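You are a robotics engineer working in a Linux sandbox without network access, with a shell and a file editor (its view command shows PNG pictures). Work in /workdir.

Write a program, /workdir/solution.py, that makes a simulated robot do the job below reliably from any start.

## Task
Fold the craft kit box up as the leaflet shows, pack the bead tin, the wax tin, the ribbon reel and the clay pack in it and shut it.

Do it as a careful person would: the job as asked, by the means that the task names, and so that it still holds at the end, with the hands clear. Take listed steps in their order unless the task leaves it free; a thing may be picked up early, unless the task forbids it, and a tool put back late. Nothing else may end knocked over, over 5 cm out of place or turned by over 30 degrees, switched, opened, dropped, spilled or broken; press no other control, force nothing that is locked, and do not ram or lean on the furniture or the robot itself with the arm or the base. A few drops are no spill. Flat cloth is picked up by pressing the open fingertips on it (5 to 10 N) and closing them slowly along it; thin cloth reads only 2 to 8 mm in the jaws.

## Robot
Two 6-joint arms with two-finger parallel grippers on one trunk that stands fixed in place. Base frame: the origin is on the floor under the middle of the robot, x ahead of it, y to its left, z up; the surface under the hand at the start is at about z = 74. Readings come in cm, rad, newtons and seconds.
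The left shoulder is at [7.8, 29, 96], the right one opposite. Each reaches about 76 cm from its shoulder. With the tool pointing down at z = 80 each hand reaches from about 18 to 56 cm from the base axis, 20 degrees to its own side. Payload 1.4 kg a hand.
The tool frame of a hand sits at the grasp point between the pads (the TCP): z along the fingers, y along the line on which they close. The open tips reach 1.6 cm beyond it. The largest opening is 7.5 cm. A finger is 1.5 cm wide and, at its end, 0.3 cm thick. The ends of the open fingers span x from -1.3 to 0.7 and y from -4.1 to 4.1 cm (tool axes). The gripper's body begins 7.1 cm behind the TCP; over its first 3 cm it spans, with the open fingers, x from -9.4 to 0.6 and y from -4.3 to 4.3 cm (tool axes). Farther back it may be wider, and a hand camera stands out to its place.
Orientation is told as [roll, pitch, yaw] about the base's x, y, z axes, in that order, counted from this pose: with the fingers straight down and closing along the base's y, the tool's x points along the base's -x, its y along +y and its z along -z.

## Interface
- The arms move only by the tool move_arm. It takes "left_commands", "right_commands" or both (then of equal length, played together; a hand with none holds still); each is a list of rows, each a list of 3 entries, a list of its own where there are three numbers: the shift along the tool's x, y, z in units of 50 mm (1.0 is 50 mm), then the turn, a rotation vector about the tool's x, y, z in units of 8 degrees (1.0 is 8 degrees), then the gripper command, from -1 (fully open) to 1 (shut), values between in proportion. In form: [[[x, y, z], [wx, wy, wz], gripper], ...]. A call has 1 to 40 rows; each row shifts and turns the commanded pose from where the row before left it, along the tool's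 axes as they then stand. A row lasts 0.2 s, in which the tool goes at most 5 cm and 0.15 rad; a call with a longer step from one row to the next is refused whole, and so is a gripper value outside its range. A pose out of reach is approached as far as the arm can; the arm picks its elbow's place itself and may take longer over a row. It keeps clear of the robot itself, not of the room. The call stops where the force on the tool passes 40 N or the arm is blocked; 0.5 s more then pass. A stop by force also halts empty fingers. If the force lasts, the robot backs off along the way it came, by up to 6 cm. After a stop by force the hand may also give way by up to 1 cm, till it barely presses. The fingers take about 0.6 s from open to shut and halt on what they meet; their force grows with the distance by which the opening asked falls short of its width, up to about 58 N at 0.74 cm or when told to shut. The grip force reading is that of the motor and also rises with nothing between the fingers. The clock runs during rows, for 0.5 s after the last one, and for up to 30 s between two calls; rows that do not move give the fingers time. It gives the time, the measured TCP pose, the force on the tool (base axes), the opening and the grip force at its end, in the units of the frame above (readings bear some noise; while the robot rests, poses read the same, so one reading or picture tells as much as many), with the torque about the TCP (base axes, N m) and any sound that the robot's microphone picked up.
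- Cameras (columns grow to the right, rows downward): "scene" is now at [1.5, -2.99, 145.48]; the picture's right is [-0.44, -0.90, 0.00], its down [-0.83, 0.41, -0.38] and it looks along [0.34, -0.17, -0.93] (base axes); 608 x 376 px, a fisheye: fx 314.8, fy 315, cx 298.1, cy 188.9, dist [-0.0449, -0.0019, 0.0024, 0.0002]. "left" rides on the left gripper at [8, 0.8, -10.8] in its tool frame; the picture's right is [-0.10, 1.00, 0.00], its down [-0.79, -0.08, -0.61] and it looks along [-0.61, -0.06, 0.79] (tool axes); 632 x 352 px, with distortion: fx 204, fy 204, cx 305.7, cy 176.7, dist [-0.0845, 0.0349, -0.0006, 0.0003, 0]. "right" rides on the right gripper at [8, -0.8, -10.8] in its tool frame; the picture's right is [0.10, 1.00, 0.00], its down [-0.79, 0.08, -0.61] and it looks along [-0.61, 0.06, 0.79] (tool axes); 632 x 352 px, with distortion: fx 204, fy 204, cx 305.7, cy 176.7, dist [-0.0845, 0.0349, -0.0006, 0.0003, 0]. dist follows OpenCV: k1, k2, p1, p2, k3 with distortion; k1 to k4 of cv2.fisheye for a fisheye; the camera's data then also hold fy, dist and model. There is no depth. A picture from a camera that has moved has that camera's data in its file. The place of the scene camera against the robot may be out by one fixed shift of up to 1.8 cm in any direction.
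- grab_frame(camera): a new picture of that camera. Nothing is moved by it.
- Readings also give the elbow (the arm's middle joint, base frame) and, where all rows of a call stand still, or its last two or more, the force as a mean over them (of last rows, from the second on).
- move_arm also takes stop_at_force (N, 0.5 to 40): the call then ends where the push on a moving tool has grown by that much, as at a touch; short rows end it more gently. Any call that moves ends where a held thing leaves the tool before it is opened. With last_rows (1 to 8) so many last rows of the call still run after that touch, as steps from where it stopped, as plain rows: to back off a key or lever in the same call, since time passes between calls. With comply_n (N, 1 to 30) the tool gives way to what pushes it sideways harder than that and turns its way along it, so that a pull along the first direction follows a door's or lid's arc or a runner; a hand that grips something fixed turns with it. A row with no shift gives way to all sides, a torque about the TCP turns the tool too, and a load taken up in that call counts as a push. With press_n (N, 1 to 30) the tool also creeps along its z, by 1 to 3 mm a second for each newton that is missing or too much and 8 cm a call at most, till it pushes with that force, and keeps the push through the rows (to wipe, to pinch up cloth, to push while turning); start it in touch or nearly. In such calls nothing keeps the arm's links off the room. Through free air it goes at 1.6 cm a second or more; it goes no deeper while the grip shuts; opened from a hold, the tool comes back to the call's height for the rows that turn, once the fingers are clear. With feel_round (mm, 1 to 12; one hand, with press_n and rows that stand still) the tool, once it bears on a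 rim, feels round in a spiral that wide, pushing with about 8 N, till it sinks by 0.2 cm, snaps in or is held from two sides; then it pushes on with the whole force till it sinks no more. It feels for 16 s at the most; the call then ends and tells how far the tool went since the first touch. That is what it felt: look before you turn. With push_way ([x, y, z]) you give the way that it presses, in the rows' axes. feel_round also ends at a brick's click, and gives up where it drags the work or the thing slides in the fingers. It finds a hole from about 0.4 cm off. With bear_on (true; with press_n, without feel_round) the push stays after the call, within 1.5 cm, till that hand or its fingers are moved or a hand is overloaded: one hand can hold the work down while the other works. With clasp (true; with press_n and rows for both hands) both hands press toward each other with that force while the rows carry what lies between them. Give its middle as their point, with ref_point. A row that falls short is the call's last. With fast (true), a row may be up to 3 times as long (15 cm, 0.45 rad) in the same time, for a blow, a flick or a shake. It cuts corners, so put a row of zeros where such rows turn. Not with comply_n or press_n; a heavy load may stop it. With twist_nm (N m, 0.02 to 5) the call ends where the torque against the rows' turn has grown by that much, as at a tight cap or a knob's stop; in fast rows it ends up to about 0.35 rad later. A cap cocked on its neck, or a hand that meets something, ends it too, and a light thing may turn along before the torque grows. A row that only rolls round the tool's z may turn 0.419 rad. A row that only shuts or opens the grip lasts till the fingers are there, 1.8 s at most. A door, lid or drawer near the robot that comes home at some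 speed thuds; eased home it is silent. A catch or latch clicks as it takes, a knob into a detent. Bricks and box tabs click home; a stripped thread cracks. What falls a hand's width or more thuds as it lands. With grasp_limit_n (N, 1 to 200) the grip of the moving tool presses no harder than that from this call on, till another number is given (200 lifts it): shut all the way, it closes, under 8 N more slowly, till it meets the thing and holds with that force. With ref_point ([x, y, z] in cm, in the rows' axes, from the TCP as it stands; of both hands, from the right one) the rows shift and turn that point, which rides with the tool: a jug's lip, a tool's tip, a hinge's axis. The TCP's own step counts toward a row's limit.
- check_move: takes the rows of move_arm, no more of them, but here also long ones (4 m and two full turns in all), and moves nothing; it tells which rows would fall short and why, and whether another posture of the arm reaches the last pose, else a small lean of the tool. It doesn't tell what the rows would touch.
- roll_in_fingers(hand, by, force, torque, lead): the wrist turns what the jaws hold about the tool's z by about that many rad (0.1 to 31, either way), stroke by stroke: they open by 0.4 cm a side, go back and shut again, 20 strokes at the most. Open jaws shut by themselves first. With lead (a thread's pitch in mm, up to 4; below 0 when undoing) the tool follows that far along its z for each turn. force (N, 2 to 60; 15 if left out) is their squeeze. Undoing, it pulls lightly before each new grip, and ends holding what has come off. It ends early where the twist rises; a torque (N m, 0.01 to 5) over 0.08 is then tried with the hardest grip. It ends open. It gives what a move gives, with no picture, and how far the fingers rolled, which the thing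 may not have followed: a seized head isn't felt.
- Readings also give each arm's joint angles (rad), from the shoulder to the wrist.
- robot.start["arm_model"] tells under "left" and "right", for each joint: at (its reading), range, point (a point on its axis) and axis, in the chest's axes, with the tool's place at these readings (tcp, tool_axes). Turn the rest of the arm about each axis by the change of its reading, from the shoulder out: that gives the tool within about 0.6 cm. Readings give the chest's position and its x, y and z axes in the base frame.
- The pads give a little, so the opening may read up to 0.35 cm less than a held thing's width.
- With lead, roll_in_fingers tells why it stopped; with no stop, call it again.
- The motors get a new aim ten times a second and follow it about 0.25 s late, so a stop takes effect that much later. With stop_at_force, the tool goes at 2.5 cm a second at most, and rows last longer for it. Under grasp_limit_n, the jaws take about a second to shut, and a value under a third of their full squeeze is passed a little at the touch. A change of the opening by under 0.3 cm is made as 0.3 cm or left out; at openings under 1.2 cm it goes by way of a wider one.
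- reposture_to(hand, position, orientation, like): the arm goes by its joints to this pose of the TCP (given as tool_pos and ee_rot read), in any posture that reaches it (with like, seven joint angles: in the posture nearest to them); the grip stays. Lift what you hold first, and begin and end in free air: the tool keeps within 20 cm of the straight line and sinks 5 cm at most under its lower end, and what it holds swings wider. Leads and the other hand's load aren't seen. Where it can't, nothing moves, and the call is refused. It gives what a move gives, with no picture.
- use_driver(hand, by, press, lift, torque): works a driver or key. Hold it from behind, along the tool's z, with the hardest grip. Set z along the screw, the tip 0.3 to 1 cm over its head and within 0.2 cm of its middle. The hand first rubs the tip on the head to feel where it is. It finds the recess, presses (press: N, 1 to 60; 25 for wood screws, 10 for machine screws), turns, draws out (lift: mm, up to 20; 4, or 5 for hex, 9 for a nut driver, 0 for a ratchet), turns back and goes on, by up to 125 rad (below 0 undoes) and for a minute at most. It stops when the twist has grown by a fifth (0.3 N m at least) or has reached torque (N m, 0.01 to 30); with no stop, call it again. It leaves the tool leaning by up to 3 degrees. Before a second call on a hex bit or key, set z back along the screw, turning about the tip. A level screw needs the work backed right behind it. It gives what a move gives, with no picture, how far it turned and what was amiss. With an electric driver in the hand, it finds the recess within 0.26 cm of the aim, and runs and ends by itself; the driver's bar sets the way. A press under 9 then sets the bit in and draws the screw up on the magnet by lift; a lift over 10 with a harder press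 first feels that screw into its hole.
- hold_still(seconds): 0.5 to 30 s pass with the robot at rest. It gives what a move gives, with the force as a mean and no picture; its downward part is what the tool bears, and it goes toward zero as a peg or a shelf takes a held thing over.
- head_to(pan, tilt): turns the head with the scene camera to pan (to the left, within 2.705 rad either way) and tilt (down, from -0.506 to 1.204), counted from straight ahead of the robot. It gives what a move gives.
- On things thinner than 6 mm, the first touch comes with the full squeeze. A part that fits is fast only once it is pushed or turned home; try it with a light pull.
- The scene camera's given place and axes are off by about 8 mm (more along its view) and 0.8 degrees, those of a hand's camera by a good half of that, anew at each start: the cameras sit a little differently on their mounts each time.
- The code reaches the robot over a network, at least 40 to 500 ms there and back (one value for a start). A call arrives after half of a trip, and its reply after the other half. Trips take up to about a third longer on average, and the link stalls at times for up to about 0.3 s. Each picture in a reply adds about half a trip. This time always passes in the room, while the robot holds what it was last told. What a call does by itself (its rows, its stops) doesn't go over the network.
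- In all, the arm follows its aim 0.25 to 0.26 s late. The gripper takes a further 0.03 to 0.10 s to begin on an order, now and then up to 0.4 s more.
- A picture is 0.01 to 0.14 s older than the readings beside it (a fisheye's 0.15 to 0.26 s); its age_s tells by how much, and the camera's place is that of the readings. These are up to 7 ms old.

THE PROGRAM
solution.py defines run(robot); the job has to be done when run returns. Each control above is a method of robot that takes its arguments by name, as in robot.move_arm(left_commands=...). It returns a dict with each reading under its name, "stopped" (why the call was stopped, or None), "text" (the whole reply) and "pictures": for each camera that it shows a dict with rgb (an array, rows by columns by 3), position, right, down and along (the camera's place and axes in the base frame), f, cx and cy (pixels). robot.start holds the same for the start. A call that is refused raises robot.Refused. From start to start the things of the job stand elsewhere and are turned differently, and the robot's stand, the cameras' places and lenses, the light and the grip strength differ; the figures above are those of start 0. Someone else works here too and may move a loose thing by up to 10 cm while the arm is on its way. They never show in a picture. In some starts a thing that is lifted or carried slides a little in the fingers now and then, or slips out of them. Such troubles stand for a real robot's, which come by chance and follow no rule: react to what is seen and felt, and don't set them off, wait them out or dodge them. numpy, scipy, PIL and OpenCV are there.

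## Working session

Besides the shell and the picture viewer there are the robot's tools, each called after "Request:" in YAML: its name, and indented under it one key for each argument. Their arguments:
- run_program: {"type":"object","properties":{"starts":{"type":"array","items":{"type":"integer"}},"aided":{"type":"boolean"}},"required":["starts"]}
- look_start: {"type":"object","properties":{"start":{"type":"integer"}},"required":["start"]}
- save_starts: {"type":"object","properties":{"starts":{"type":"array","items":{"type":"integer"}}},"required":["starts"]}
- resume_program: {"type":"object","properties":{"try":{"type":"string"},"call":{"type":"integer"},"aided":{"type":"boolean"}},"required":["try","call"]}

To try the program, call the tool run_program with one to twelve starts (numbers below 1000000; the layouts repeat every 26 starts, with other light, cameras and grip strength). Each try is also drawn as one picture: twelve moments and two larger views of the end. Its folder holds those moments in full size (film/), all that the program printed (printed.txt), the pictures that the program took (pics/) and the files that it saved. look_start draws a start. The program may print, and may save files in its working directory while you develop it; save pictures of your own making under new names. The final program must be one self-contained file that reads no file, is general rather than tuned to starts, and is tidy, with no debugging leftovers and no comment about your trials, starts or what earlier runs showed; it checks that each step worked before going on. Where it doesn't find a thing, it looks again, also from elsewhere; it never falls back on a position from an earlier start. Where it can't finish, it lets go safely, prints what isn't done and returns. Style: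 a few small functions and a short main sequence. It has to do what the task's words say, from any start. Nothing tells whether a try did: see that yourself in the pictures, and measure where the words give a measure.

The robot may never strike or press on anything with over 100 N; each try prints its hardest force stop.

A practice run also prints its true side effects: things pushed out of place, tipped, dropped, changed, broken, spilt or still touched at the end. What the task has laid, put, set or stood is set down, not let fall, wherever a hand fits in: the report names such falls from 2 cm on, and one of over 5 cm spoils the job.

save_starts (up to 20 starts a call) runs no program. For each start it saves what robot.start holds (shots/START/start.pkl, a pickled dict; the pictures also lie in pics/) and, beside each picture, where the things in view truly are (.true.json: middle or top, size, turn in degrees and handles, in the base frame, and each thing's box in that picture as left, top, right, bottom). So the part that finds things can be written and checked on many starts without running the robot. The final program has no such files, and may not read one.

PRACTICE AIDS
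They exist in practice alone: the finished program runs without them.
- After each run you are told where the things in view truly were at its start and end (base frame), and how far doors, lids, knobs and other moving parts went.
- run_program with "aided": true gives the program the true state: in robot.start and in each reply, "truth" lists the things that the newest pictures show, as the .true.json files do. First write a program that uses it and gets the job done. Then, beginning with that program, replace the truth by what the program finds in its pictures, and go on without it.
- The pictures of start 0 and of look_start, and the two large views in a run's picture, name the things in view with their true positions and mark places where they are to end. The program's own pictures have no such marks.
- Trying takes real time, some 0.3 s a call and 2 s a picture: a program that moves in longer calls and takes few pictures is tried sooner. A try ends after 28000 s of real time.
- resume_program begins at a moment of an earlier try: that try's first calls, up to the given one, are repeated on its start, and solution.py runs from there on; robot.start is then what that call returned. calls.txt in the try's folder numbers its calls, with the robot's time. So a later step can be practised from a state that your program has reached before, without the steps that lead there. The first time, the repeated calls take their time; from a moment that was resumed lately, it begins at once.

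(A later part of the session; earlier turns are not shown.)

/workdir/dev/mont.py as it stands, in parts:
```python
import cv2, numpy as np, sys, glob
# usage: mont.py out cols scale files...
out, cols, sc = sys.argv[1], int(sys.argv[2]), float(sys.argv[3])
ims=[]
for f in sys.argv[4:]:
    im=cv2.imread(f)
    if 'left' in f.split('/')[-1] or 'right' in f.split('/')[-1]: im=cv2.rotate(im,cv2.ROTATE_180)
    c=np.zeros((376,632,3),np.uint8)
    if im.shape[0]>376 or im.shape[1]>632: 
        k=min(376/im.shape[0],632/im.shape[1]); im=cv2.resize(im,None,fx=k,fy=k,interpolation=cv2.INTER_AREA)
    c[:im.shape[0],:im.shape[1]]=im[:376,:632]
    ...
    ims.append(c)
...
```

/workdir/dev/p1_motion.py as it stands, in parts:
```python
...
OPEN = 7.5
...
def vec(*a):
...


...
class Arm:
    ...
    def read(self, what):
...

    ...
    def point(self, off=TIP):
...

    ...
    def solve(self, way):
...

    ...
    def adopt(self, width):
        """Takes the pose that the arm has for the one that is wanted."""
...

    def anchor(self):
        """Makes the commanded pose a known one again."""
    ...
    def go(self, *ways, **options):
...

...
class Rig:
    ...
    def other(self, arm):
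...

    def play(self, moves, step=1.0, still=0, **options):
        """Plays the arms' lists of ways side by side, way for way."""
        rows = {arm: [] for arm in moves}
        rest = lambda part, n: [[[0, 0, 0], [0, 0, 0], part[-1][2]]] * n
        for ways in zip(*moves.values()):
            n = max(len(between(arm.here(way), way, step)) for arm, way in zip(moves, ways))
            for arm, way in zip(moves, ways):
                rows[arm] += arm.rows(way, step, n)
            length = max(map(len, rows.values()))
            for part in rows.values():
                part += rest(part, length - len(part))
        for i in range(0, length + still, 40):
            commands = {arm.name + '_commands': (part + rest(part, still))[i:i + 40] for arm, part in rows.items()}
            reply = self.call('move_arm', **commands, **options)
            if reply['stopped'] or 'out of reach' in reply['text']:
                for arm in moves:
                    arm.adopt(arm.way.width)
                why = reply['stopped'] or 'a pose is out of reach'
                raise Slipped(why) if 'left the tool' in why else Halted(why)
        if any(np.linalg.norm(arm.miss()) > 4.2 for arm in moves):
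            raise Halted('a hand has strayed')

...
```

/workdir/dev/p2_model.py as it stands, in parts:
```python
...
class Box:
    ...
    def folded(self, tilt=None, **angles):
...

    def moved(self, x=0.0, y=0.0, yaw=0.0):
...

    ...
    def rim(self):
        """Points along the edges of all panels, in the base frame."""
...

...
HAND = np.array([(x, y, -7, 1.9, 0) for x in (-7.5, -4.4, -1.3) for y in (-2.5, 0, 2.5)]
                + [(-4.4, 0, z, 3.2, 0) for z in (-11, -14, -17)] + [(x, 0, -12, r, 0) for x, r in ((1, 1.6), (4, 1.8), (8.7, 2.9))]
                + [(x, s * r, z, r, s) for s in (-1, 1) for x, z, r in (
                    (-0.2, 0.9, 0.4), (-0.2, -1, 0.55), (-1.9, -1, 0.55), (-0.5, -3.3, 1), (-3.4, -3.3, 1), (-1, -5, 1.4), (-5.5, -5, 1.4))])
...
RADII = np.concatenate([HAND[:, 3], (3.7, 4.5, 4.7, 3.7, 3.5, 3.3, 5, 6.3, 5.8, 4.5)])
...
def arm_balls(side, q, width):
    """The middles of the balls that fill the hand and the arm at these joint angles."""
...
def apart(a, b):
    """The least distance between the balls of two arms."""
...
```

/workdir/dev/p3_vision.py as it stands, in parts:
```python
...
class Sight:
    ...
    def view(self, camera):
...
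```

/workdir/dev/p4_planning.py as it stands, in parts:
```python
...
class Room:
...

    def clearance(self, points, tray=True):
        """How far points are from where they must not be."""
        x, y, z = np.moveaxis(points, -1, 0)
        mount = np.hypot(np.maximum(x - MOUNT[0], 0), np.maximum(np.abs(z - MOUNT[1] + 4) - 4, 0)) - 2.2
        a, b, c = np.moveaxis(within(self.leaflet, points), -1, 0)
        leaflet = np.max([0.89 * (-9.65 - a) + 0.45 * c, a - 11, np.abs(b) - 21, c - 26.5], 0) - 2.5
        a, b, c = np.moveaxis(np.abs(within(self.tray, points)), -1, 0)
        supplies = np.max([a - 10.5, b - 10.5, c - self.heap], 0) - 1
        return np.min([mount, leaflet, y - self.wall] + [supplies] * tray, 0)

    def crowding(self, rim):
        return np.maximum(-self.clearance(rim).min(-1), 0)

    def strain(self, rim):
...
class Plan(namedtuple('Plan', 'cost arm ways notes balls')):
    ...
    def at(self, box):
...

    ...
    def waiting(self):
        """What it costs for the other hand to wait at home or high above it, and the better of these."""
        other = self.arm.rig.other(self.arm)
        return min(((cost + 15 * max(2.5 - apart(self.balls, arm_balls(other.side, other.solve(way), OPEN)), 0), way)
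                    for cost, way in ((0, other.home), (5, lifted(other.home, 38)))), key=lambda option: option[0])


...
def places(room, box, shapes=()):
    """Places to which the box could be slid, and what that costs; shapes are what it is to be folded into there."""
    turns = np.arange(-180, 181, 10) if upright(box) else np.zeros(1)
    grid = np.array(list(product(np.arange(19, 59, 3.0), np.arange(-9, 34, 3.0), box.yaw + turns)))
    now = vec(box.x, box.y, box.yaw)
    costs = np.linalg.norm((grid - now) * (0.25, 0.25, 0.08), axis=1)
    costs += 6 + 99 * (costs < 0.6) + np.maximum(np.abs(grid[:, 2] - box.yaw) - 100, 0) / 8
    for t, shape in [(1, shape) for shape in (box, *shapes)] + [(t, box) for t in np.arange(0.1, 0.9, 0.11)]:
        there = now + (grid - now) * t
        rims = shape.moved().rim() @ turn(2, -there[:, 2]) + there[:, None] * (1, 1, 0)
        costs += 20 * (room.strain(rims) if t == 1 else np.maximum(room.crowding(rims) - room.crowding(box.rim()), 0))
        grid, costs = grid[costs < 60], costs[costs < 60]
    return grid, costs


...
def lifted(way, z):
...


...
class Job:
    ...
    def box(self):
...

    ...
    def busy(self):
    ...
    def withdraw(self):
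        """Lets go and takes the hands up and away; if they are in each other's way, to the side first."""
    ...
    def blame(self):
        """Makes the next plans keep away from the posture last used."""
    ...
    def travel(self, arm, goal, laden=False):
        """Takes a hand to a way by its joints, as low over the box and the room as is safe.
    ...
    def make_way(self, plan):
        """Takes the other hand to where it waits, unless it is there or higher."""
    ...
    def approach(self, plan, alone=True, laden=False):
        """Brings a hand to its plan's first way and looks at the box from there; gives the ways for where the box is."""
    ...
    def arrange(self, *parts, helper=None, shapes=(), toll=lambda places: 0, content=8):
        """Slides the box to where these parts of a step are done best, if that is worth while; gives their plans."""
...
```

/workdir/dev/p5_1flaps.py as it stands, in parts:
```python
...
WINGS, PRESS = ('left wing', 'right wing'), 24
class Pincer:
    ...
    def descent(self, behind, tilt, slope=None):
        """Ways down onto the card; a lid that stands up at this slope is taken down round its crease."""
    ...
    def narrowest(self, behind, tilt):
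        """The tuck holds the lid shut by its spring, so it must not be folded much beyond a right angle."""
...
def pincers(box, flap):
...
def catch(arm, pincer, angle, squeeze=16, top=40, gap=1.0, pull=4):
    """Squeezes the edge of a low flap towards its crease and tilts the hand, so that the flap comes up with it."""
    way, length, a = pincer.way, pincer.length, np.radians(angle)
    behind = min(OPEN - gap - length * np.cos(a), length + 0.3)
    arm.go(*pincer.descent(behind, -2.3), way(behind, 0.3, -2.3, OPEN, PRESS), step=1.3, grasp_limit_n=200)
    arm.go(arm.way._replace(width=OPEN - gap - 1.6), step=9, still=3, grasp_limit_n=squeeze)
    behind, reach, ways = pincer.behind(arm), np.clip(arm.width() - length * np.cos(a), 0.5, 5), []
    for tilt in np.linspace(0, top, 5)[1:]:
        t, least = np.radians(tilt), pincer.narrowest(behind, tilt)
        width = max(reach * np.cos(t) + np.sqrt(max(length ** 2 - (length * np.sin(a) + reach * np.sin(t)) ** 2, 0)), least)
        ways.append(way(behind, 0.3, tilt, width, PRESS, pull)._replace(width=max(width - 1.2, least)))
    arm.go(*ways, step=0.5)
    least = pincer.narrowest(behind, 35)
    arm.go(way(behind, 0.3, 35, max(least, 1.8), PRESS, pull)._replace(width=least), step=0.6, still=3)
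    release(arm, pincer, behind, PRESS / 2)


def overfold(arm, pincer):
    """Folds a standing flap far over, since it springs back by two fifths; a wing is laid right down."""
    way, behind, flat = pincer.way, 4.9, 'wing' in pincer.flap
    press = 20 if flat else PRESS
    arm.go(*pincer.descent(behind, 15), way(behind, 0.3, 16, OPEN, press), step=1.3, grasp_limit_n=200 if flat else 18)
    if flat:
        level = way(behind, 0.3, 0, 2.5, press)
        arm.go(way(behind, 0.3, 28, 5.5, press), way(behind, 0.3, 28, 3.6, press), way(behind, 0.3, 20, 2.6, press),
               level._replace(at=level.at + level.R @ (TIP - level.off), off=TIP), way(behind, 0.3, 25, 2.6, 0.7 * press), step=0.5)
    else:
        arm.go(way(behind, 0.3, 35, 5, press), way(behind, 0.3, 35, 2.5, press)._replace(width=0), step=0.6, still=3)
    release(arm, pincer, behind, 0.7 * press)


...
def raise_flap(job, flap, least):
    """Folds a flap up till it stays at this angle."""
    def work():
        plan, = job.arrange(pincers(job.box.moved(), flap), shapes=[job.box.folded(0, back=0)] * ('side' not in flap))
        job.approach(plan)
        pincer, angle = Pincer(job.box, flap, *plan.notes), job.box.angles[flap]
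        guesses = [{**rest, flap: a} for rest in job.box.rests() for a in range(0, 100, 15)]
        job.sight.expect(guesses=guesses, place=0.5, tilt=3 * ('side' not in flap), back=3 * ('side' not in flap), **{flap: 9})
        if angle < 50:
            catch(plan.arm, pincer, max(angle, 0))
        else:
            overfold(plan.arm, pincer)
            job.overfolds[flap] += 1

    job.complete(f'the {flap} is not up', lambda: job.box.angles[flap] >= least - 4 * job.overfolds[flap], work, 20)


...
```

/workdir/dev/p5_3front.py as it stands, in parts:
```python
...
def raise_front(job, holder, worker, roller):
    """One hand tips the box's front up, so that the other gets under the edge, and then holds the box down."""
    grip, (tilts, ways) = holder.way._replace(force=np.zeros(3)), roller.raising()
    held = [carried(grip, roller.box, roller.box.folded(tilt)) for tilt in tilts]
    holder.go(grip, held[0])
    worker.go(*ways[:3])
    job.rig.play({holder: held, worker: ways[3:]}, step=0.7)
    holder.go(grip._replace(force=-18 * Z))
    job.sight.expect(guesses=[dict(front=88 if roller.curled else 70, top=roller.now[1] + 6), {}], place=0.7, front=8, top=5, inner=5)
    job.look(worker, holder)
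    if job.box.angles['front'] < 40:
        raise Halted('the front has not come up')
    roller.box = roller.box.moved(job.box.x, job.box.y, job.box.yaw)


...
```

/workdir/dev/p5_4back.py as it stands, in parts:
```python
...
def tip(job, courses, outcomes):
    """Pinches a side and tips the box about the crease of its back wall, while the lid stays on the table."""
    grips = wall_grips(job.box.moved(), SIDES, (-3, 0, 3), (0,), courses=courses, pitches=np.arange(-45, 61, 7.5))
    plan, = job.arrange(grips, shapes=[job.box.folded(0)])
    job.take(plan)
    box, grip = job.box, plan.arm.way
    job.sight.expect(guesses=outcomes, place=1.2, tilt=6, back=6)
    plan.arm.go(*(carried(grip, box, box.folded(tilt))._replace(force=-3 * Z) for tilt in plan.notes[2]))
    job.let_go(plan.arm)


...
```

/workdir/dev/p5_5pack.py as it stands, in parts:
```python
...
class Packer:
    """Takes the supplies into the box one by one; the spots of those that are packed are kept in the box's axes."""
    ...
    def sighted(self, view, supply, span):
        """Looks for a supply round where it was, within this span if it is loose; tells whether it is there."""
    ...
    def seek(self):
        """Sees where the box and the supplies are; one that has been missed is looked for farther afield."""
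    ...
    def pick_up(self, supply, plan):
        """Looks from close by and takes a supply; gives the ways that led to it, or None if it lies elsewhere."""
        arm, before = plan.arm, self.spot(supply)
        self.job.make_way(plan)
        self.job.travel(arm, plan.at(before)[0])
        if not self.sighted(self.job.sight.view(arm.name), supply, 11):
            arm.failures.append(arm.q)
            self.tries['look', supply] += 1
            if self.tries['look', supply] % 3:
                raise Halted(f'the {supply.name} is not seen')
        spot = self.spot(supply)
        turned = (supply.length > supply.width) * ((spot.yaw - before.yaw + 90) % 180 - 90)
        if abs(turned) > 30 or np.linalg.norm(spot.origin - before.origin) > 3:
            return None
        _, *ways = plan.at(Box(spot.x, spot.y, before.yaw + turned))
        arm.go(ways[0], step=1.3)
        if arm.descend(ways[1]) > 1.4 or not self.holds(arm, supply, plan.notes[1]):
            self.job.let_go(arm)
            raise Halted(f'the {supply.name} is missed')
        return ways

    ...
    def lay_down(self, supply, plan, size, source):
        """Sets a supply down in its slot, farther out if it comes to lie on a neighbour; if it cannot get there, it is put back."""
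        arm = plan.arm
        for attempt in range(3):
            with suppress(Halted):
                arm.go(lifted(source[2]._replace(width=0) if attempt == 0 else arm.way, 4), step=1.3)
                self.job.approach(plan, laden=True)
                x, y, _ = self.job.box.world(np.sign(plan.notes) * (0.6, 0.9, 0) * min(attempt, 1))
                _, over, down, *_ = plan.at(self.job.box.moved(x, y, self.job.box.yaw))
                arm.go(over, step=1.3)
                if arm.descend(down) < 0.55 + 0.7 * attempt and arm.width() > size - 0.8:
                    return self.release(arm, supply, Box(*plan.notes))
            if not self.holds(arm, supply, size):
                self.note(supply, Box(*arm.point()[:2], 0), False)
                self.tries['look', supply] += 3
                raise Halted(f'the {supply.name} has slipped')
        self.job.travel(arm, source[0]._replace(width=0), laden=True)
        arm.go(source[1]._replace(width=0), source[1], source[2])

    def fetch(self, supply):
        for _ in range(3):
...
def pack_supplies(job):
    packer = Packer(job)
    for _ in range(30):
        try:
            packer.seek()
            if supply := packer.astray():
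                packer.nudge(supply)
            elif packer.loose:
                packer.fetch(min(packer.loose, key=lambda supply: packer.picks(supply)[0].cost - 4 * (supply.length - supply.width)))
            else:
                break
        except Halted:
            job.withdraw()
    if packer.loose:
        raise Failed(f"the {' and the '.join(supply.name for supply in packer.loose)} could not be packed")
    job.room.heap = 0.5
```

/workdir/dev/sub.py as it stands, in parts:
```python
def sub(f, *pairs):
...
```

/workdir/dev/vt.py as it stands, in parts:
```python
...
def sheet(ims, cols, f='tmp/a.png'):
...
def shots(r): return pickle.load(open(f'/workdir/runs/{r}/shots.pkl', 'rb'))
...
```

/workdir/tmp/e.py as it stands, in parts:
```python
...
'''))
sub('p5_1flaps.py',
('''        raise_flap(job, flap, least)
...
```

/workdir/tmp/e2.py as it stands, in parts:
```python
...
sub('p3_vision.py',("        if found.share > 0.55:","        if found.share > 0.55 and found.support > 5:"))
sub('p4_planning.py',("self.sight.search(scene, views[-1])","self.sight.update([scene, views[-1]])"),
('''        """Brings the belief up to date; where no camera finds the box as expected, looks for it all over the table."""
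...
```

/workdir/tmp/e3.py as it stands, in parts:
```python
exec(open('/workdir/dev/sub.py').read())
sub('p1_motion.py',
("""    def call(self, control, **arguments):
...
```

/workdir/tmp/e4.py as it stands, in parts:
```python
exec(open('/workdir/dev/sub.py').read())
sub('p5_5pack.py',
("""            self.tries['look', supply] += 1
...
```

```bash
cd /workdir && grep -h "meet the other" runs/063_start19/log.txt runs/064_start45/log.txt | cut -c1-170 | head -5; cat > tmp/t4.py <<'EOF'
exec(open('/workdir/dev/vt.py').read())
S = shots('069_start5030')
for s in S:
    if s.get('seek', 0) > 530 and s['view'][0] == 'left':
        a, b = np.split(s['view'][4], 2)
        d = np.linalg.norm(a[:, None] - b, axis=-1) - RADII[:, None] - RADII
        i, j = np.unravel_index(d.argmin(), d.shape); print(s['seek'], d.min().round(1), i, j, a[i].round(), b[j].round(), len(HAND), 'left tip', a[15].round(), 'cam', a[14].round(), b[14].round())
        order = np.dstack(np.unravel_index(np.argsort(d.ravel())[:6], d.shape))[0]; print('   ', [(tuple(o), d[tuple(o)].round(1)) for o in order])
EOF
python3 tmp/t4.py; ls runs/069_start5030/seek5[3-8]*; cd runs/069_start5030;  python3 ../../dev/mont.py /workdir/tmp/a.png 2 1 seek520s.jpg seek522r.jpg seek532s.jpg seek572l.jpg
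```

```text
   TEXT 290 left hand out of reach, approached as far as the arm can: row 16 (row 16: the arm would meet the other arm; short by 0.8 cm and 0.052 rad)
   TEXT 297 left hand out of reach, approached as far as the arm can: row 2 (row 2: the arm would meet the other arm; short by 0.9 cm and 0.052 rad)
   TEXT 298 right hand out of reach, approached as far as the arm can: row 2 (row 2: the arm would meet the other arm; short by 2.3 cm and 0.07 rad)
   TEXT 136 right hand out of reach, approached as far as the arm can: row 8 (row 8: the arm would meet the other arm; short by 0.3 cm and 0.0 rad)
   TEXT 139 right hand out of reach, approached as far as the arm can: row 1 (row 1: the arm would meet the other arm; short by 1.1 cm and 0.0 rad)
534 3.0 29 28 [ 38. -17. 108.] [ 34. -23. 105.] 29 left tip [ 32. -18.  87.] cam [33. -3. 93.] [ 20. -28. 112.]
    [((29, 28), 3.0), ((29, 2), 3.6), ((0, 24), 3.9), ((0, 26), 3.9), ((0, 28), 4.3), ((21, 22), 4.5)]
553 3.3 0 26 [ 35. -19. 100.] [ 32. -23. 103.] 29 left tip [ 33. -18.  89.] cam [33. -3. 95.] [ 20. -28. 112.]
    [((0, 26), 3.3), ((0, 28), 3.4), ((0, 24), 3.9), ((21, 22), 4.3), ((29, 28), 4.4), ((1, 28), 4.4)]
572 3.0 0 26 [ 35. -21.  99.] [ 32. -23. 104.] 29 left tip [ 33. -19.  89.] cam [34. -4. 95.] [ 20. -28. 112.]
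    [((0, 26), 3.0), ((29, 28), 3.0), ((29, 2), 3.1), ((0, 28), 3.3), ((0, 24), 3.3), ((21, 22), 3.7)]
580 2.2 29 28 [ 39. -18. 107.] [ 34. -23. 105.] 29 left tip [ 33. -19.  87.] cam [34. -4. 93.] [ 20. -28. 112.]
    [((29, 28), 2.2), ((29, 2), 2.8), ((29, 5), 4.3), ((0, 24), 4.5), ((0, 26), 4.8), ((29, 26), 4.9)]
588 2.3 29 28 [ 39. -18. 107.] [ 34. -23. 105.] 29 left tip [ 33. -19.  87.] cam [33. -4. 93.] [ 20. -28. 112.]
    [((29, 28), 2.3), ((29, 2), 2.8), ((29, 5), 4.3), ((0, 24), 4.4), ((0, 26), 4.8), ((29, 26), 4.9)]
596 2.2 29 28 [ 39. -18. 107.] [ 34. -23. 105.] 29 left tip [ 33. -19.  86.] cam [33. -4. 93.] [ 20. -28. 112.]
    [((29, 28), 2.2), ((29, 2), 2.9), ((29, 5), 4.3), ((0, 24), 4.5), ((29, 26), 4.8), ((0, 26), 4.9)]
604 2.1 29 28 [ 39. -18. 107.] [ 34. -23. 105.] 29 left tip [ 33. -19.  86.] cam [34. -4. 93.] [ 20. -28. 112.]
    [((29, 28), 2.1), ((29, 2), 2.7), ((29, 5), 4.2), ((0, 24), 4.6), ((29, 26), 4.7), ((29, 1), 5.0)]
612 2.1 29 28 [ 39. -18. 107.] [ 34. -23. 105.] 29 left tip [ 33. -19.  86.] cam [33. -4. 93.] [ 20. -28. 112.]
    [((29, 28), 2.1), ((29, 2), 2.8), ((29, 5), 4.3), ((0, 24), 4.5), ((29, 26), 4.7), ((0, 26), 4.9)]
619 2.2 29 28 [ 39. -18. 106.] [ 34. -23. 105.] 29 left tip [ 33. -19.  86.] cam [34. -4. 92.] [ 20. -28. 112.]
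    [((29, 28), 2.2), ((29, 2), 2.8), ((29, 5), 4.5), ((29, 26), 4.8), ((0, 24), 5.0), ((29, 1), 5.1)]
632 33.6 0 28 [36. 12. 93.] [ 34. -23. 105.] 29 left tip [35. 13. 83.] cam [28. 26. 89.] [ 20. -28. 112.]
    [((0, 28), 33.6), ((0, 26), 34.0), ((0, 27), 34.1), ((0, 25), 34.5), ((0, 24), 34.5), ((0, 22), 34.7)]
runs/069_start5030/seek532s.jpg
runs/069_start5030/seek534l.jpg
runs/069_start5030/seek551s.jpg
runs/069_start5030/seek553l.jpg
runs/069_start5030/seek570s.jpg
runs/069_start5030/seek572l.jpg
runs/069_start5030/seek578s.jpg
runs/069_start5030/seek580l.jpg
runs/069_start5030/seek586s.jpg
runs/069_start5030/seek588l.jpg
```

View /workdir/tmp/a.png

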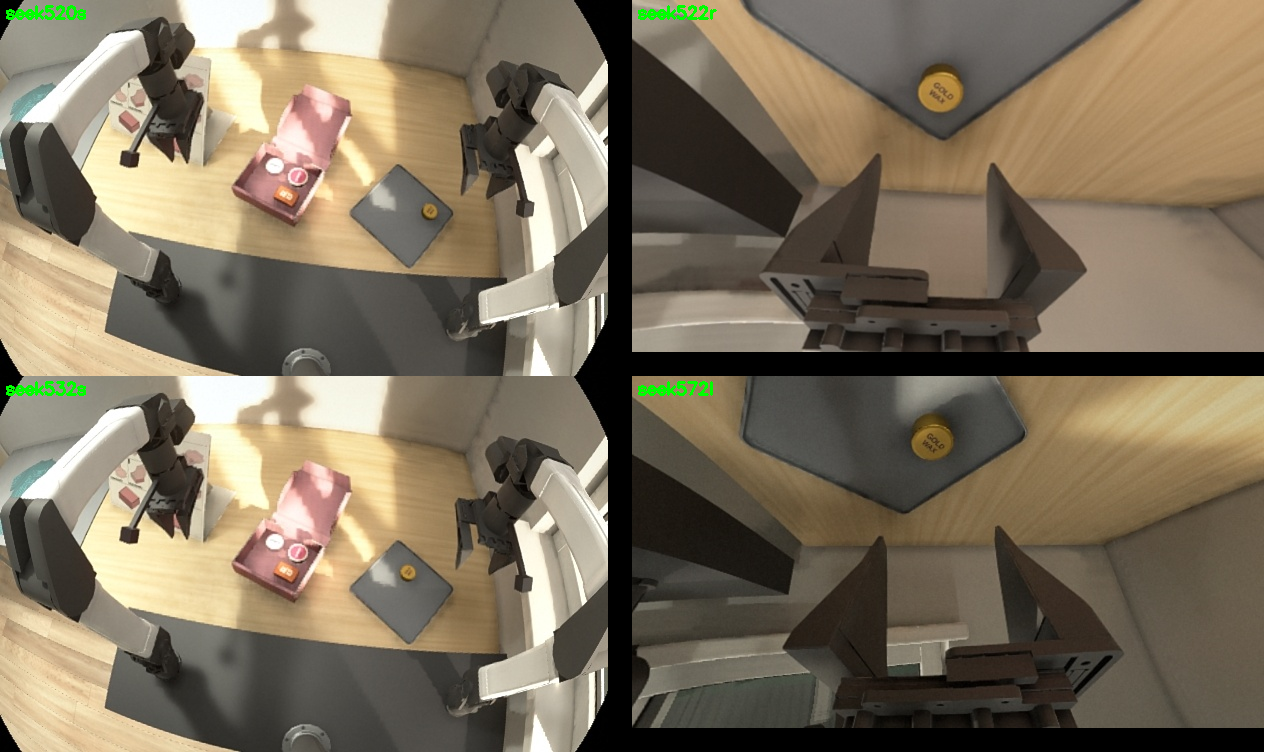

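```bash
cd /workdir/runs/069_start5012 && ls seek5[0-3]* look12[5-9]* look13[0-3]*; awk '$1>=508 && $1<=527' moves.txt | cut -c1-140; python3 - <<'EOF'
exec(open('/workdir/dev/vt.py').read())
S = shots('069_start5012')
ims = [s['view'][1]['rgb'][..., ::-1].copy() for s in S if 505 < s.get('seek', 0) < 530]
print([s['seek'] for s in S if 505 < s.get('seek', 0) < 530]); print(S[-1]['T']['clay pack'])
ims += [v[1]['rgb'][..., ::-1].copy() for s in S if 'views' in s and 515 < s['cp']['n'] < 523 for v in s['views']]
sheet(ims[:4], 2, '/workdir/tmp/a.png')
EOF
```

```text
look125l.jpg
look127s.jpg
look129l.jpg
look130l.jpg
look130s.jpg
look131l.jpg
look132r.jpg
look133l.jpg
look133r.jpg
look133s.jpg
seek501s.jpg
seek510l.jpg
seek526l.jpg
seek528s.jpg
509 l rows 21 t1224.4 at 60.2,5.1,86.5 miss -0.5,0.3,-0.5 lead -0.0,-0.1,-0.7 2 deg want 0,0,0 F -3,2,-1 w7.5/7.5 g0 [39.4 18.8 y-115] 
511 l rows 8 t1227.3 at 65.4,3.0,78.2 miss -0.4,0.3,-0.2 lead -0.1,-0.1,-1.5 1 deg want 0,0,0 F -0,0,0 w7.5/7.5 g0 [39.4 18.8 y-115] 
512 l rows 2 t1228.5 at 66.1,2.7,77.0 miss -0.2,0.2,0.0 lead 0.4,-0.3,-0.5 1 deg want 0,0,0 F -3,2,0 w7.5/7.5 g0 [39.4 18.8 y-115] 
513 l rows 6 t1230.6 at 67.0,2.2,74.7 miss -0.3,0.3,0.4 lead -1.7,0.6,-4.0 5 deg want 0,0,-2 F -2,2,6 w7.5/7.5 g0 [39.4 18.8 y-115] 
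514 l rows 5 t1235.0 at 67.1,1.9,74.7 miss -0.3,-0.1,0.4 lead -1.8,0.9,-4.0 6 deg want 0,0,-2 F -2,0,6 w3.8/0.0 g7 [39.4 18.8 y-115] 
515 l rows 4 t1236.6 at 65.5,2.7,76.9 miss -0.3,0.1,-1.5 lead 0.5,-0.2,2.3 2 deg want 0,0,0 F 2,-1,-1 w3.8/0.0 g7 [39.4 18.8 y-115] 
516 l rows 23 t1242.2 at 39.8,18.5,78.1 miss -0.9,0.1,-0.6 lead 0.4,0.2,-0.4 2 deg want 0,0,0 F -0,0,-1 w3.8/0.0 g7 [35.6 20.5 y-97] 
519 l rows 8 t1246.3 at 35.9,21.4,78.2 miss -0.9,0.6,-0.5 lead 0.3,-0.3,-0.5 1 deg want 0,0,0 F -0,0,0 w3.8/0.0 g8 [35.6 20.5 y-97] 
521 l rows 2 t1248.1 at 38.9,21.8,77.9 miss 0.1,0.0,-0.2 lead 0.6,-0.1,-0.2 1 deg want 0,0,0 F -1,1,-0 w3.8/0.0 g8 [35.6 20.5 y-97] 
522 l rows 1 t1249.0 at 38.7,21.9,76.8 miss -0.1,0.0,-0.2 lead -0.0,0.3,-0.5 1 deg want 0,0,0 F -1,-1,-0 w3.8/0.0 g8 [35.6 20.5 y-97] 
523 l rows 5 t1250.8 at 38.5,22.2,74.9 miss -0.4,0.3,0.2 lead -0.4,0.1,-1.4 1 deg want 0,0,-2 F -0,-1,6 w3.8/0.0 g8 [35.6 20.5 y-97] 
524 l rows 3 t1252.2 at 38.3,22.2,74.3 miss -0.6,0.4,-0.4 lead -0.1,0.1,-0.5 1 deg want 0,0,0 F -0,-0,3 w4.8/4.8 g0 [35.6 20.5 y-97] 
525 l rows 6 t1254.2 at 39.0,21.9,82.4 miss 0.2,0.1,-0.1 lead 0.3,-0.0,1.1 1 deg want 0,0,0 F -1,0,-2 w4.8/4.8 g0 [35.6 20.5 y-97] 
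527 l rows 21 t1259.8 at 28.8,28.1,98.2 miss -0.2,0.1,0.2 lead 0.1,-0.0,0.6 2 deg want 0,0,0 F 0,-0,-1 w4.8/4.8 g0 [35.6 20.5 y-97] 
[510, 526, 528]
{'name': 'clay pack', 'centre': [42.4, 13.0, 75.2], 'size': [5.6, 3.8, 1.8], 'yaw': 85.0, 'tilt': 0, 'foot_top_z': [74.3, 76.1], 'when': 559}
```

View /workdir/tmp/a.png

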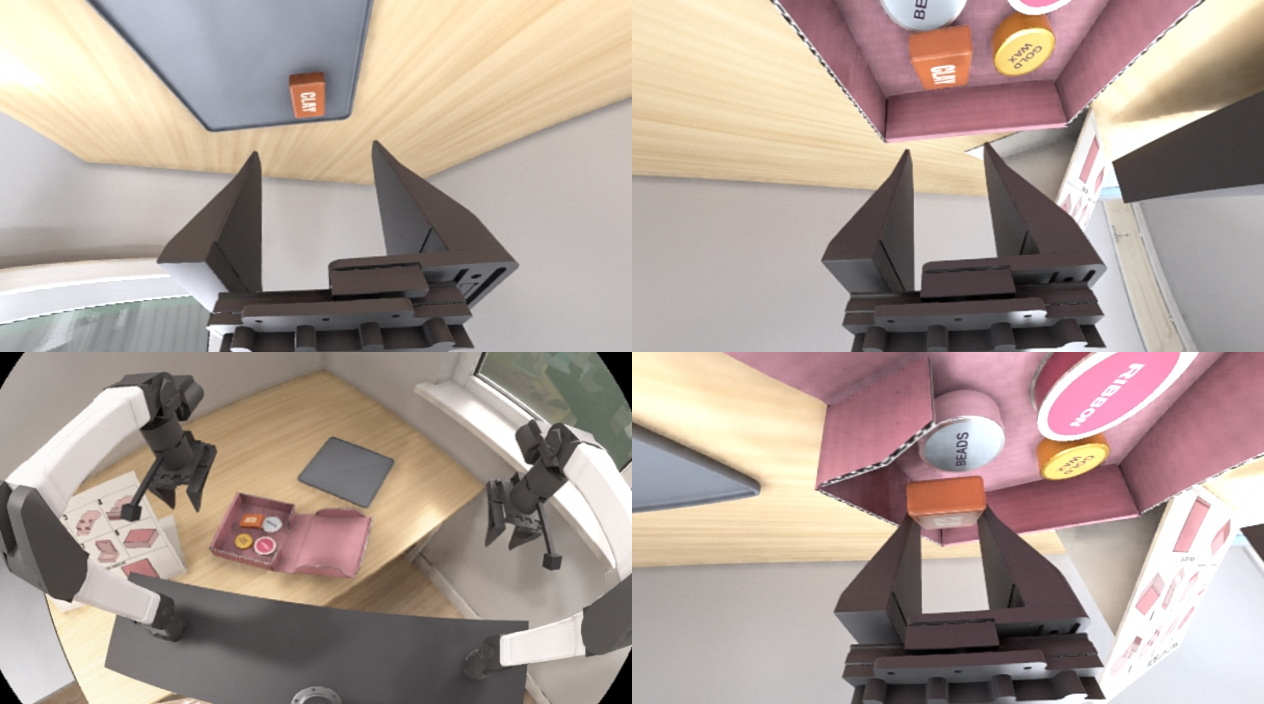

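```bash
cd /workdir && python3 - <<'EOF'
exec(open('/workdir/dev/sub.py').read())
sub('p4_planning.py',
('''    def clearance(self, points, tray=True):
        """How far points are from where they must not be."""
''', '''    def gaps(self, points):
        """How far points are from the robot's mount, the leaflet, the wall and the tray."""
'''),
('''        return np.min([mount, leaflet, y - self.wall] + [supplies] * tray, 0)

    def crowding(self, rim):
        return np.maximum(-self.clearance(rim).min(-1), 0)
''', '''        return np.array([mount, leaflet, y - self.wall, supplies])

    def clearance(self, points, tray=True):
        return self.gaps(points)[:3 + tray].min(0)

    def crowding(self, rim, allowed=0):
        """How much too near a box with this rim is to any of them."""
        return np.maximum(-np.moveaxis(self.gaps(rim).min(-1), 0, -1) - allowed, 0).max(-1)
'''),
('''    now = vec(box.x, box.y, box.yaw)
    costs = np.linalg.norm''', '''    now, allowed = vec(box.x, box.y, box.yaw), np.maximum(-room.gaps(box.rim()).min(-1), 0)
    costs = np.linalg.norm'''),
('np.maximum(room.crowding(rims) - room.crowding(box.rim()), 0))', 'room.crowding(rims, allowed))'),
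('''        return min(((cost + 15 * max(2.5 - apart(self.balls, arm_balls(other.side, other.solve(way), OPEN)), 0), way)
                    for cost, way in ((0, other.home), (5, lifted(other.home, 38)))), key=lambda option: option[0])''',
'''        return min(((cost + 15 * max(gap - apart(self.balls, arm_balls(other.side, other.solve(way), OPEN)), 0), way)
                    for cost, gap, way in ((0, 5, other.home), (5, 3, lifted(other.home, 38)))), key=lambda option: option[0])'''))
sub('p5_1flaps.py',
('''    arm.go(*ways, step=0.5)
    least = pincer.narrowest(behind, 35)
    arm.go(way(behind, 0.3, 35, max(least, 1.8), PRESS, pull)._replace(width=least), step=0.6, still=3)
''', '''    least = pincer.narrowest(behind, 35)
    with suppress(Slipped):
        arm.go(*ways, step=0.5)
        arm.go(way(behind, 0.3, 35, max(least, 1.8), PRESS, pull)._replace(width=least), step=0.6, still=3)
'''),
('''    arm.go(*pincer.descent(behind, 15), way(behind, 0.3, 16, OPEN, press), step=1.3, grasp_limit_n=200 if flat else 18)
''', '''    astride = [*pincer.descent(3.3, 4)[:2], pincer.descent(behind, 4)[1], *pincer.descent(behind, 15)[2:]]
    arm.go(*astride, way(behind, 0.3, 16, OPEN, press), step=1.3, grasp_limit_n=200 if flat else 18)
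'''),
('''    """Folds a flap up till it stays at this angle."""
    def work():
        plan, = job.arrange(pincers(job.box.moved(), flap), shapes=[job.box.folded(0, back=0)] * ('side' not in flap))
        job.approach(plan)
''', '''    """Folds a flap up till it stays at this angle; the tuck's angle is only seen well from a hand near by."""
    def up():
        return job.box.angles[flap] >= least - 4 * job.overfolds[flap] and (flap != 'tuck' or job.busy())

    def work():
        plan, = job.arrange(pincers(job.box.moved(), flap), shapes=[job.box.folded(0, back=0)] * ('side' not in flap))
        job.approach(plan)
        if up():
            return
'''),
("lambda: job.box.angles[flap] >= least - 4 * job.overfolds[flap], work, 20)", "up, work, 20)"))
sub('p5_4back.py',
('''    box, grip = job.box, plan.arm.way
''', '''    box, grip = job.box, plan.arm.way._replace(at=plan.arm.point())
'''),
("box.folded(tilt))._replace(force=-3 * Z) for tilt", "box.folded(tilt)) for tilt"))
sub('p1_motion.py',
('''                    arm.adopt(arm.way.width)
                why =''', '''                    arm.adopt(arm.way.width)
                    if not reply['stopped']:
                        arm.anchor()
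                why ='''))
sub('p5_5pack.py',
('''        self.job.make_way(plan)
        self.job.travel(arm, plan.at(before)[0])
        if not self.sighted(self.job.sight.view(arm.name), supply, 11):
            arm.failures.append(arm.q)
''', '''        self.job.head_for(plan, before)
        if not self.sighted(self.job.sight.view(arm.name), supply, 11):
''') if 0 else
('''        self.job.make_way(plan)
        self.job.travel(arm, plan.at(before)[0])
        if not self.sighted(self.job.sight.view(arm.name), supply, 11):
            arm.failures.append(arm.q)
''', '''        self.job.make_way(plan)
        self.job.posture = arm, arm.solve(plan.at(before)[0])
        self.job.travel(arm, plan.at(before)[0])
        if not self.sighted(self.job.sight.view(arm.name), supply, 11):
'''),
('''        arm.go(source[1]._replace(width=0), source[1], source[2])
''', '''        arm.go(source[1]._replace(width=0), source[1], source[2])
        self.job.blame()
'''),
('''        except Halted:
            job.withdraw()
    if packer.loose''', '''        except Halted:
            job.blame()
            job.withdraw()
    if packer.loose'''),
('''    packer = Packer(job)
    for _ in range(30):
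        try:
            packer.seek()
''', '''    packer = Packer(job)
    for _ in range(30):
        try:
            packer.seek()
'''))
EOF
cat dev/p3_vision.py
```

```text
# ---------------------------------------------------------------- seeing

FINGER_ENDS = np.array([[0.68, -3.93, 1.6], [0.68, 3.93, 1.6]])
UNKNOWNS = ['x', 'y', 'yaw', 'tilt', *PANELS]
CAMERAS = {name: slice(len(UNKNOWNS) + 9 * i, len(UNKNOWNS) + 9 * i + 9) for i, name in enumerate(('scene', 'left', 'right'))}
FIRST_DOUBT = np.array([1.05, 1.05, 4] + [0.1] * (len(UNKNOWNS) - 3) + [0.8, 0.8, 0.8, 0.01, 0.01, 0.01, 1, 1, 1]
                       + [0.8, 1.1, 1.1, 1.8, 1.6, 3, 0.3, 0.3, 0.3] * 2)


class View:
    """A picture, the axes about which its camera may be turned amiss, and the balls of the arms that hide things in it."""

    def __init__(self, camera, picture, pivots, axes, balls):
        self.camera, self.picture, self.pivots, self.turns, self.balls = camera, picture, pivots, axes, balls
        self.rgb = picture['rgb'].astype(np.float32)
        logs = np.log(cv2.GaussianBlur(self.rgb, (0, 0), 0.7) + 25)
        pink = logs[..., 0] + logs[..., 2] - 2 * logs[..., 1]
        black, white = (cv2.morphologyEx(mask.astype(np.uint8), cv2.MORPH_OPEN, np.ones((4, 4)))
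                        for mask in ((self.rgb.max(-1) < 75) & (pink < 0.15), self.rgb.min(-1) > 243))
        self.maps = np.dstack([np.clip(pink, -0.2, 0.4), logs.mean(-1), 1 - cv2.dilate(black, np.ones((5, 5))), 1 - white]).astype(np.float32)
        self.correct(np.zeros(9))

    def correct(self, error):
        """Sets the camera's pose from its errors: six turns in degrees and a shift."""
        self.eye, self.axes = self.picture['position'], np.array([self.picture[k] for k in ('right', 'down', 'along')]).T
        for pivot, R in zip(self.pivots[::-1], Rotation.from_rotvec(self.turns * np.radians(error[:6, None])).as_matrix()[::-1]):
            self.eye, self.axes = pivot + R @ (self.eye - pivot), R @ self.axes
        self.eye = self.eye + error[6:]
        return self

    def pixels(self, points):
        x, y, z = np.moveaxis((points - self.eye) @ self.axes, -1, 0)
        r, k = np.hypot(x, y) + 1e-9, self.picture['dist']
        if self.picture['model'] == 'radial':
            a = np.minimum(r / np.maximum(z, 1e-3), 3)
            bent = a * (1 + a * a * (k[0] + a * a * k[1]))
        else:
            a = np.arctan2(r, z)
            bent = a * np.polyval([*k[::-1], 1], a * a)
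        return np.stack([self.picture['f'] * bent * x / r + self.picture['cx'], self.picture['fy'] * bent * y / r + self.picture['cy']], -1)

    def sample(self, points, maps):
        return cv2.remap(maps, self.pixels(points).astype(np.float32), None, cv2.INTER_LINEAR)

    def clear(self, points):
        """Which points neither an arm nor the arms' mount hides."""
        rays, far = unit(points - self.eye), np.linalg.norm(points - self.eye, axis=-1)
        ahead = np.clip(rays @ (self.balls - self.eye).T, 0, far[:, None])
        gaps = np.linalg.norm(self.eye + ahead[..., None] * rays[:, None] - self.balls, axis=-1)
        radii = np.tile(RADII, 2) + 0.4
        behind = self.eye[0] + rays[:, 0] * (MOUNT[1] - self.eye[2]) / np.minimum(rays[:, 2], -1e-3) < MOUNT[0]
        return (gaps > radii)[:, np.linalg.norm(self.balls - self.eye, axis=-1) > 7.5].all(1) & ~(behind & (self.eye[2] > MOUNT[1]))

    def unhidden(self, *things, margin=1.2):
        """1 in the pixels that show neither an arm nor one of these sets of points."""
        mask = np.ones(self.rgb.shape[:2], np.float32)
        sizes = self.picture['f'] * (np.tile(RADII, 2) + margin) / np.linalg.norm(self.balls - self.eye, axis=-1)
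        for (x, y), size in zip(self.pixels(self.balls).astype(int).tolist(), sizes):
            if size < 65:
                cv2.circle(mask, (x, y), int(size), 0, -1)
        for points in things:
            cv2.fillConvexPoly(mask, cv2.convexHull(self.pixels(points).astype(np.int32)), 0)
        return mask

    def pinkness(self, white=0.0):
        """Above 0 on the card, below 0 on bright things of other colours, 0 where the picture tells nothing."""
        pink, lit, tinted = (self.maps[..., i] for i in (0, 2, 3))
        return np.tanh((pink - float(np.median(pink[lit * tinted > 0])) - 0.1) / 0.1) * lit * tinted + white * (1 - tinted)


def finger_ends(view, p, R):
    """The pixels of the ends of the open fingers, where both stand out against a bright ground."""
    found = []
    for x, y in np.round(view.pixels(p + FINGER_ENDS @ R.T)).astype(int):
        patch = cv2.resize(view.rgb[y - 22:y + 30, x - 24:x + 24, 0], None, fx=4, fy=4, interpolation=cv2.INTER_CUBIC)
        dark, bright = np.percentile(patch[-30:], 10), np.percentile(patch[:100], 30)
        _, labels, stats, _ = cv2.connectedComponentsWithStats((patch < 0.55 * dark + 0.45 * bright).astype(np.uint8))
        if bright < dark + 40 or len(stats) < 2:
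            return None
        rows, columns = np.nonzero(labels == 1 + stats[1:, 4].argmax())
        top = rows < rows.min() + 8
        if rows.min() < 16 or np.ptp(columns[top]) > 32:
            return None
        found.append(vec(x - 24, y - 22) + (vec(columns[top].mean(), rows.min()) - 1.5) / 4)
    return np.array(found)


def locate(layers, inside, outside, ranges, steps, allowed=lambda poses: True):
    """The x, y and yaw within the ranges at which a pattern stands out most, and by how much.

    layers are (view, map) pairs; the maps are to be high at the points inside and low at those outside."""
    points = np.vstack([inside, outside])
    weights = np.concatenate([np.full(len(inside), 1 / len(inside)), np.full(len(outside), -1 / len(outside))])

    def score(poses):
        placed = points @ turn(2, -poses[:, 2]) + np.pad(poses[:, None, :2], ((0, 0), (0, 0), (0, 1)))
        return sum(view.sample(placed, image) for view, image in layers) @ weights * allowed(poses)

    poses = np.array(list(product(*(np.arange(low, high + 1e-6, step) for (low, high), step in zip(ranges, steps)))))
    around = np.array(list(product((-1, 0, 1), repeat=3))) * np.multiply(steps, np.ptp(ranges, axis=1) > 0)
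    for shrink in (2, 4, 8, 16, 32):
        scores = np.concatenate([score(part) for part in np.array_split(poses, len(poses) // 2000 + 1)])
        best = poses[np.argsort(-scores)[:12]]
        poses = np.unique((best[:, None] + around / shrink).reshape(-1, 3), axis=0)
    return best[0], scores.max()


def first_hits(frames, eye, rays):
    """The panel that each ray meets first (or -1), and how far off."""
    depth = np.full((len(PANELS), len(rays)), np.inf)
    for n, (R, t, (_, _, _, outline)) in enumerate(zip(*frames, PANELS.values())):
        start, way = (eye - t) @ R, rays @ R
        far = (np.sign(start[2]) * CARD / 2 - start[2]) / (way[:, 2] + 1e-9)
        corners = np.array(outline)
        edges, to = np.roll(corners, -1, 0) - corners, (start[:2] + far[:, None] * way[:, :2])[:, None] - corners
        sides = edges[:, 0] * to[..., 1] - edges[:, 1] * to[..., 0]
        depth[n] = np.where(((sides > 0).all(1) | (sides < 0).all(1)) & (far > 0), far, np.inf)
    return np.where(np.isfinite(depth.min(0)), depth.argmin(0), -1), depth.min(0)


def seen_edges(frames, view):
    """The edge points in view: place, a pixel's step out of the panel, panel, and whether the background lies beyond."""
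    points, along, panel = EDGES
    R, t = frames[0][panel], frames[1][panel]
    normal = R[..., 2] * np.sign(np.sum((view.eye - t) * R[..., 2], -1))[:, None]
    outward = apply(R, points - MIDDLES[panel])
    points = apply(R, points) + t + normal * CARD / 2
    ray, far = unit(points - view.eye), np.linalg.norm(points - view.eye, axis=-1)
    out = unit(np.cross(ray, apply(R, along)))
    out *= np.sign(np.sum(out * outward, -1))[:, None]
    inner, _ = first_hits(frames, view.eye, unit(points - 0.06 * out - view.eye))
    outer, beyond = first_hits(frames, view.eye, unit(points + 0.45 * out - view.eye))
    flush = (np.abs(np.sum(frames[0][outer][..., 2] * normal, -1)) > 0.93) & (beyond < far + 1.2)
    keep = (inner == panel) & ((outer < 0) | ~flush & (beyond > far - 0.6)) & view.clear(points)
    return points[keep], out[keep] * far[keep, None] / view.picture['f'], panel[keep], outer[keep] < 0


def edge_offsets(view, points, out, rim, scale):
    """How many pixels farther out the picture shows each edge, how sure and how sharp that is, and whether it can tell."""
    reach = int(2 * scale.max()) + 1
    offsets = np.arange(-reach - 1, reach + 2.0)
    profile = np.moveaxis(view.sample(points[:, None] + out[:, None] * np.arange(-reach - 1, reach + 4.0)[:, None], view.maps), -1, 0)
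    (pink, light, lit), tinted = profile[:3, :, :-2], profile[3, :, 4:]
    usual = np.interp(light[:, 1:-1], (5.25, 5.55), (0.2, 0.08))
    fade, shade = np.tanh(np.maximum(pink[:, :-2] - pink[:, 2:], 0) / usual), np.abs(light[:, :-2] - light[:, 2:])
    strength = np.where(rim[:, None], fade, 0.5 * np.tanh(fade + 3 * shade))
    known, offsets = lit[:, :-2] * lit[:, 2:] * tinted, offsets[1:-1]
    weights = strength ** 2 * known * np.exp(-0.5 * (offsets / scale[:, None]) ** 2)
    total = weights.sum(1) + 1e-6
    miss = weights @ offsets / total
    return miss, total / (total + 0.1), np.sum(weights * (offsets - miss[:, None]) ** 2, 1) / total, known[:, reach]


Fit = namedtuple('Fit', 'support share box errors doubt')
Belief = namedtuple('Belief', 'support seen box errors doubt')


def fit(start, errors, doubt, view):
    """Moves the box, its creases and the camera onto the picture's edges, each as far as the doubt about it allows."""
    box, change, prior, own = start, np.zeros(len(doubt)), np.linalg.inv(doubt), CAMERAS[view.camera]
    least = np.full(len(doubt), -np.inf)
    least[3:len(UNKNOWNS)] = [-(30 if 'ear' in name else 2) - angle for name, angle in {'tilt': start.tilt, **start.angles}.items()]
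    for narrowing in (1.6, 1.6, 1.1, 0.8, 0.55, 0.4, 0.28, 0.2, 0.12, 0.06, 0):
        R, t = frames = box.frames()
        points, out, panel, rim = seen_edges(frames, view.correct((errors + change)[own]))
        if len(points) < 10:
            return Fit(0, 0, start, errors, doubt)
        pull = out / np.sum(out ** 2, -1)[:, None]
        spin = lambda axis, about: np.radians(np.sum(np.cross(axis, points[:, None] - about) * pull[:, None], -1))
        J = np.zeros((len(points), len(doubt)))
        J[:, :len(UNKNOWNS)] = np.hstack([pull[:, :2], spin(Z, vec(box.x, box.y, 0)),
                                          spin(box.R[:, 1], box.world(vec(7.65, 0, 0))) * ~MOVED_BY[panel, list(PANELS).index('back'), None],
                                          spin(apply(R, HINGES[:, 1]), apply(R, HINGES[:, 0]) + t) * MOVED_BY[panel]])
        J[:, own] = -np.hstack([spin(view.turns, view.pivots), pull])
        scale = np.clip(narrowing * np.sqrt(np.sum(J @ doubt * J, 1)), 1.5, 24)
        miss, sure, blur, known = edge_offsets(view, points, out, rim, scale)
        weight = trust = sure * np.where(rim, 1, np.clip((10 - scale) / 6, 0, 1)) / (2 + blur + 0.3 * scale ** 2) / 2
        for _ in range(3):
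            H = J.T @ (J * weight[:, None]) + prior
            step = np.linalg.solve(H, J.T @ (weight * miss) - prior @ change)
            weight = trust / (1 + ((miss - J @ step) / (0.5 * scale + 0.5)) ** 2)
        change = np.maximum(change + step, least)
        box = start.changed(dict(zip(UNKNOWNS, change)))
    pixels = view.pixels(points)
    crowd = np.exp(-np.sum((pixels[:, None] - pixels) ** 2, -1) / 18).sum(1)
    support = known / crowd @ (sure - np.where(rim, 0.45, 0.3)) - 0.25 * change @ prior @ change
    return Fit(support, known @ (sure > 0.5) / max(known.sum(), 30), box, errors + change, np.linalg.inv(H))


def find_box(scene, box):
    """Looks for the box, folded as it is, all over the table."""
    points, out, _, rim = seen_edges(box.moved().frames(), Overhead(scene.picture))
    points, out = points[rim][::4], unit(out[rim][::4])
    place, _ = locate([(scene, scene.pinkness())], np.vstack([points - 1.2 * out, points - 3.5 * out]), points + 1.5 * out,
                      [(18, 62), (-10, 38), (box.yaw - 120, box.yaw + 130)], (2, 2, 10))
    return box.moved(*place)


def follow(box, errors, doubt, views):
    """Fits a guess to one view after the other, to the whole scene first if the place is in doubt."""
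    support = seen = 0
    for view in sorted(views, key=lambda view: (view.camera == 'scene') != (doubt[0, 0] > 1)):
        drift = np.zeros(len(doubt))
        drift[CAMERAS[view.camera]] = (view.camera != 'scene') * vec(0.03, 0.03, 0.03, 0.2, 0.2, 0.2, 0.12, 0.12, 0.12)
        found = fit(box, errors, doubt + np.diag(drift ** 2), view)
        support += found.support
        if found.share > 0.55 and found.support > 5:
            seen, (box, errors, doubt) = seen + 1, found[2:]
    return Belief(support, seen, box, errors, doubt)


class Sight:
    """What is believed of the box and of the errors of the arms and the cameras, with the doubt about it all."""

    def __init__(self, rig):
        self.rig, self.box, self.guesses, self.fingers = rig, Box(0, 0, 0), ({},), {'left': [], 'right': []}
        self.errors, self.doubt = np.zeros(len(FIRST_DOUBT)), np.diag(FIRST_DOUBT ** 2)

    def view(self, camera):
        picture = self.rig.picture(camera)
        balls = np.vstack([arm.balls()[0] for arm in self.rig.arms])
        if camera == 'scene':
            view = View(camera, picture, np.tile(picture['position'], (6, 1)), np.tile(np.eye(3), (2, 1)), balls)
        else:
            arm = getattr(self.rig, camera)
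            view = View(camera, picture, *forward(arm.side, inverse(arm.side, *arm.reading()))[2:], balls)
            self.remount(view, arm)
        return view.correct(self.errors[CAMERAS[camera]])

    def remount(self, view, arm):
        """Shifts a hand camera on its mount so that it sees the fingers' ends where they are."""
        (p, R), seen = arm.reading(), self.fingers[arm.name]
        ends = finger_ends(view, p, R) if arm.width() > OPEN - 0.06 else None
        if ends is not None:
            seen.append(ends)
        if seen:
            shift = least_squares(lambda m: (view.pixels(p + (FINGER_ENDS - m) @ R.T) - np.median(seen, 0)).ravel(), np.zeros(3)).x
            view.picture = {**view.picture, 'position': view.picture['position'] + R @ shift}

    def expect(self, box=None, guesses=({},), place=0.0, **doubts):
        """Sets what the next look starts from: guesses at the angles, and more doubt about the place (cm) and the named angles."""
        doubts = {'x': place, 'y': place, 'yaw': 4 * place, **doubts}
        self.box, self.guesses = box or self.box, guesses
        self.doubt = self.doubt + np.diag(np.square([doubts.get(name, 0) for name in UNKNOWNS] + [0] * 27))

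    def weigh(self, box, errors, doubt, views):
        return max((follow(box.folded(**guess), errors, doubt, views) for guess in self.guesses), key=lambda belief: belief.support)

    def afresh(self, scene, views):
        """What the views tell without what is believed of the box's place and of these cameras."""
        kept = np.arange(len(self.errors)) >= 3
        for view in views:
            kept[CAMERAS[view.camera]] = view is scene
        return self.weigh(find_box(scene, self.box), self.errors * kept, self.doubt * np.outer(kept, kept) + np.diag(FIRST_DOUBT ** 2 * ~kept), views)

    def update(self, views):
        """Takes the guess that the views support most, and begins afresh if one of them disagrees; tells whether the box was seen."""
        belief = self.weigh(self.box, self.errors, self.doubt, views)
        for scene in [view for view in views if view.camera == 'scene' and belief.seen < len(views)]:
            other = self.afresh(scene.correct(self.errors[CAMERAS['scene']]), views)
            if other.seen > belief.seen and other.support > belief.support + 8:
                belief = other
        if belief.seen:
            (box, self.errors, self.doubt), self.guesses = belief[2:], ({},)
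            self.box = box.folded(tilt=0) if box.tilt < box.angles['back'] + 8 else box.folded(back=0)
        for arm in self.rig.arms:
            error = self.errors[CAMERAS[arm.name]]
            arm.offsets, arm.shift = np.radians(error[:6]), error[6:]
        for view in views:
            view.correct(self.errors[CAMERAS[view.camera]])
        return belief.seen > 0


class Overhead:
    """A view from far above."""

    def __init__(self, picture):
        self.eye, self.picture, self.clear = vec(0, 0, 900), picture, lambda points: True
```

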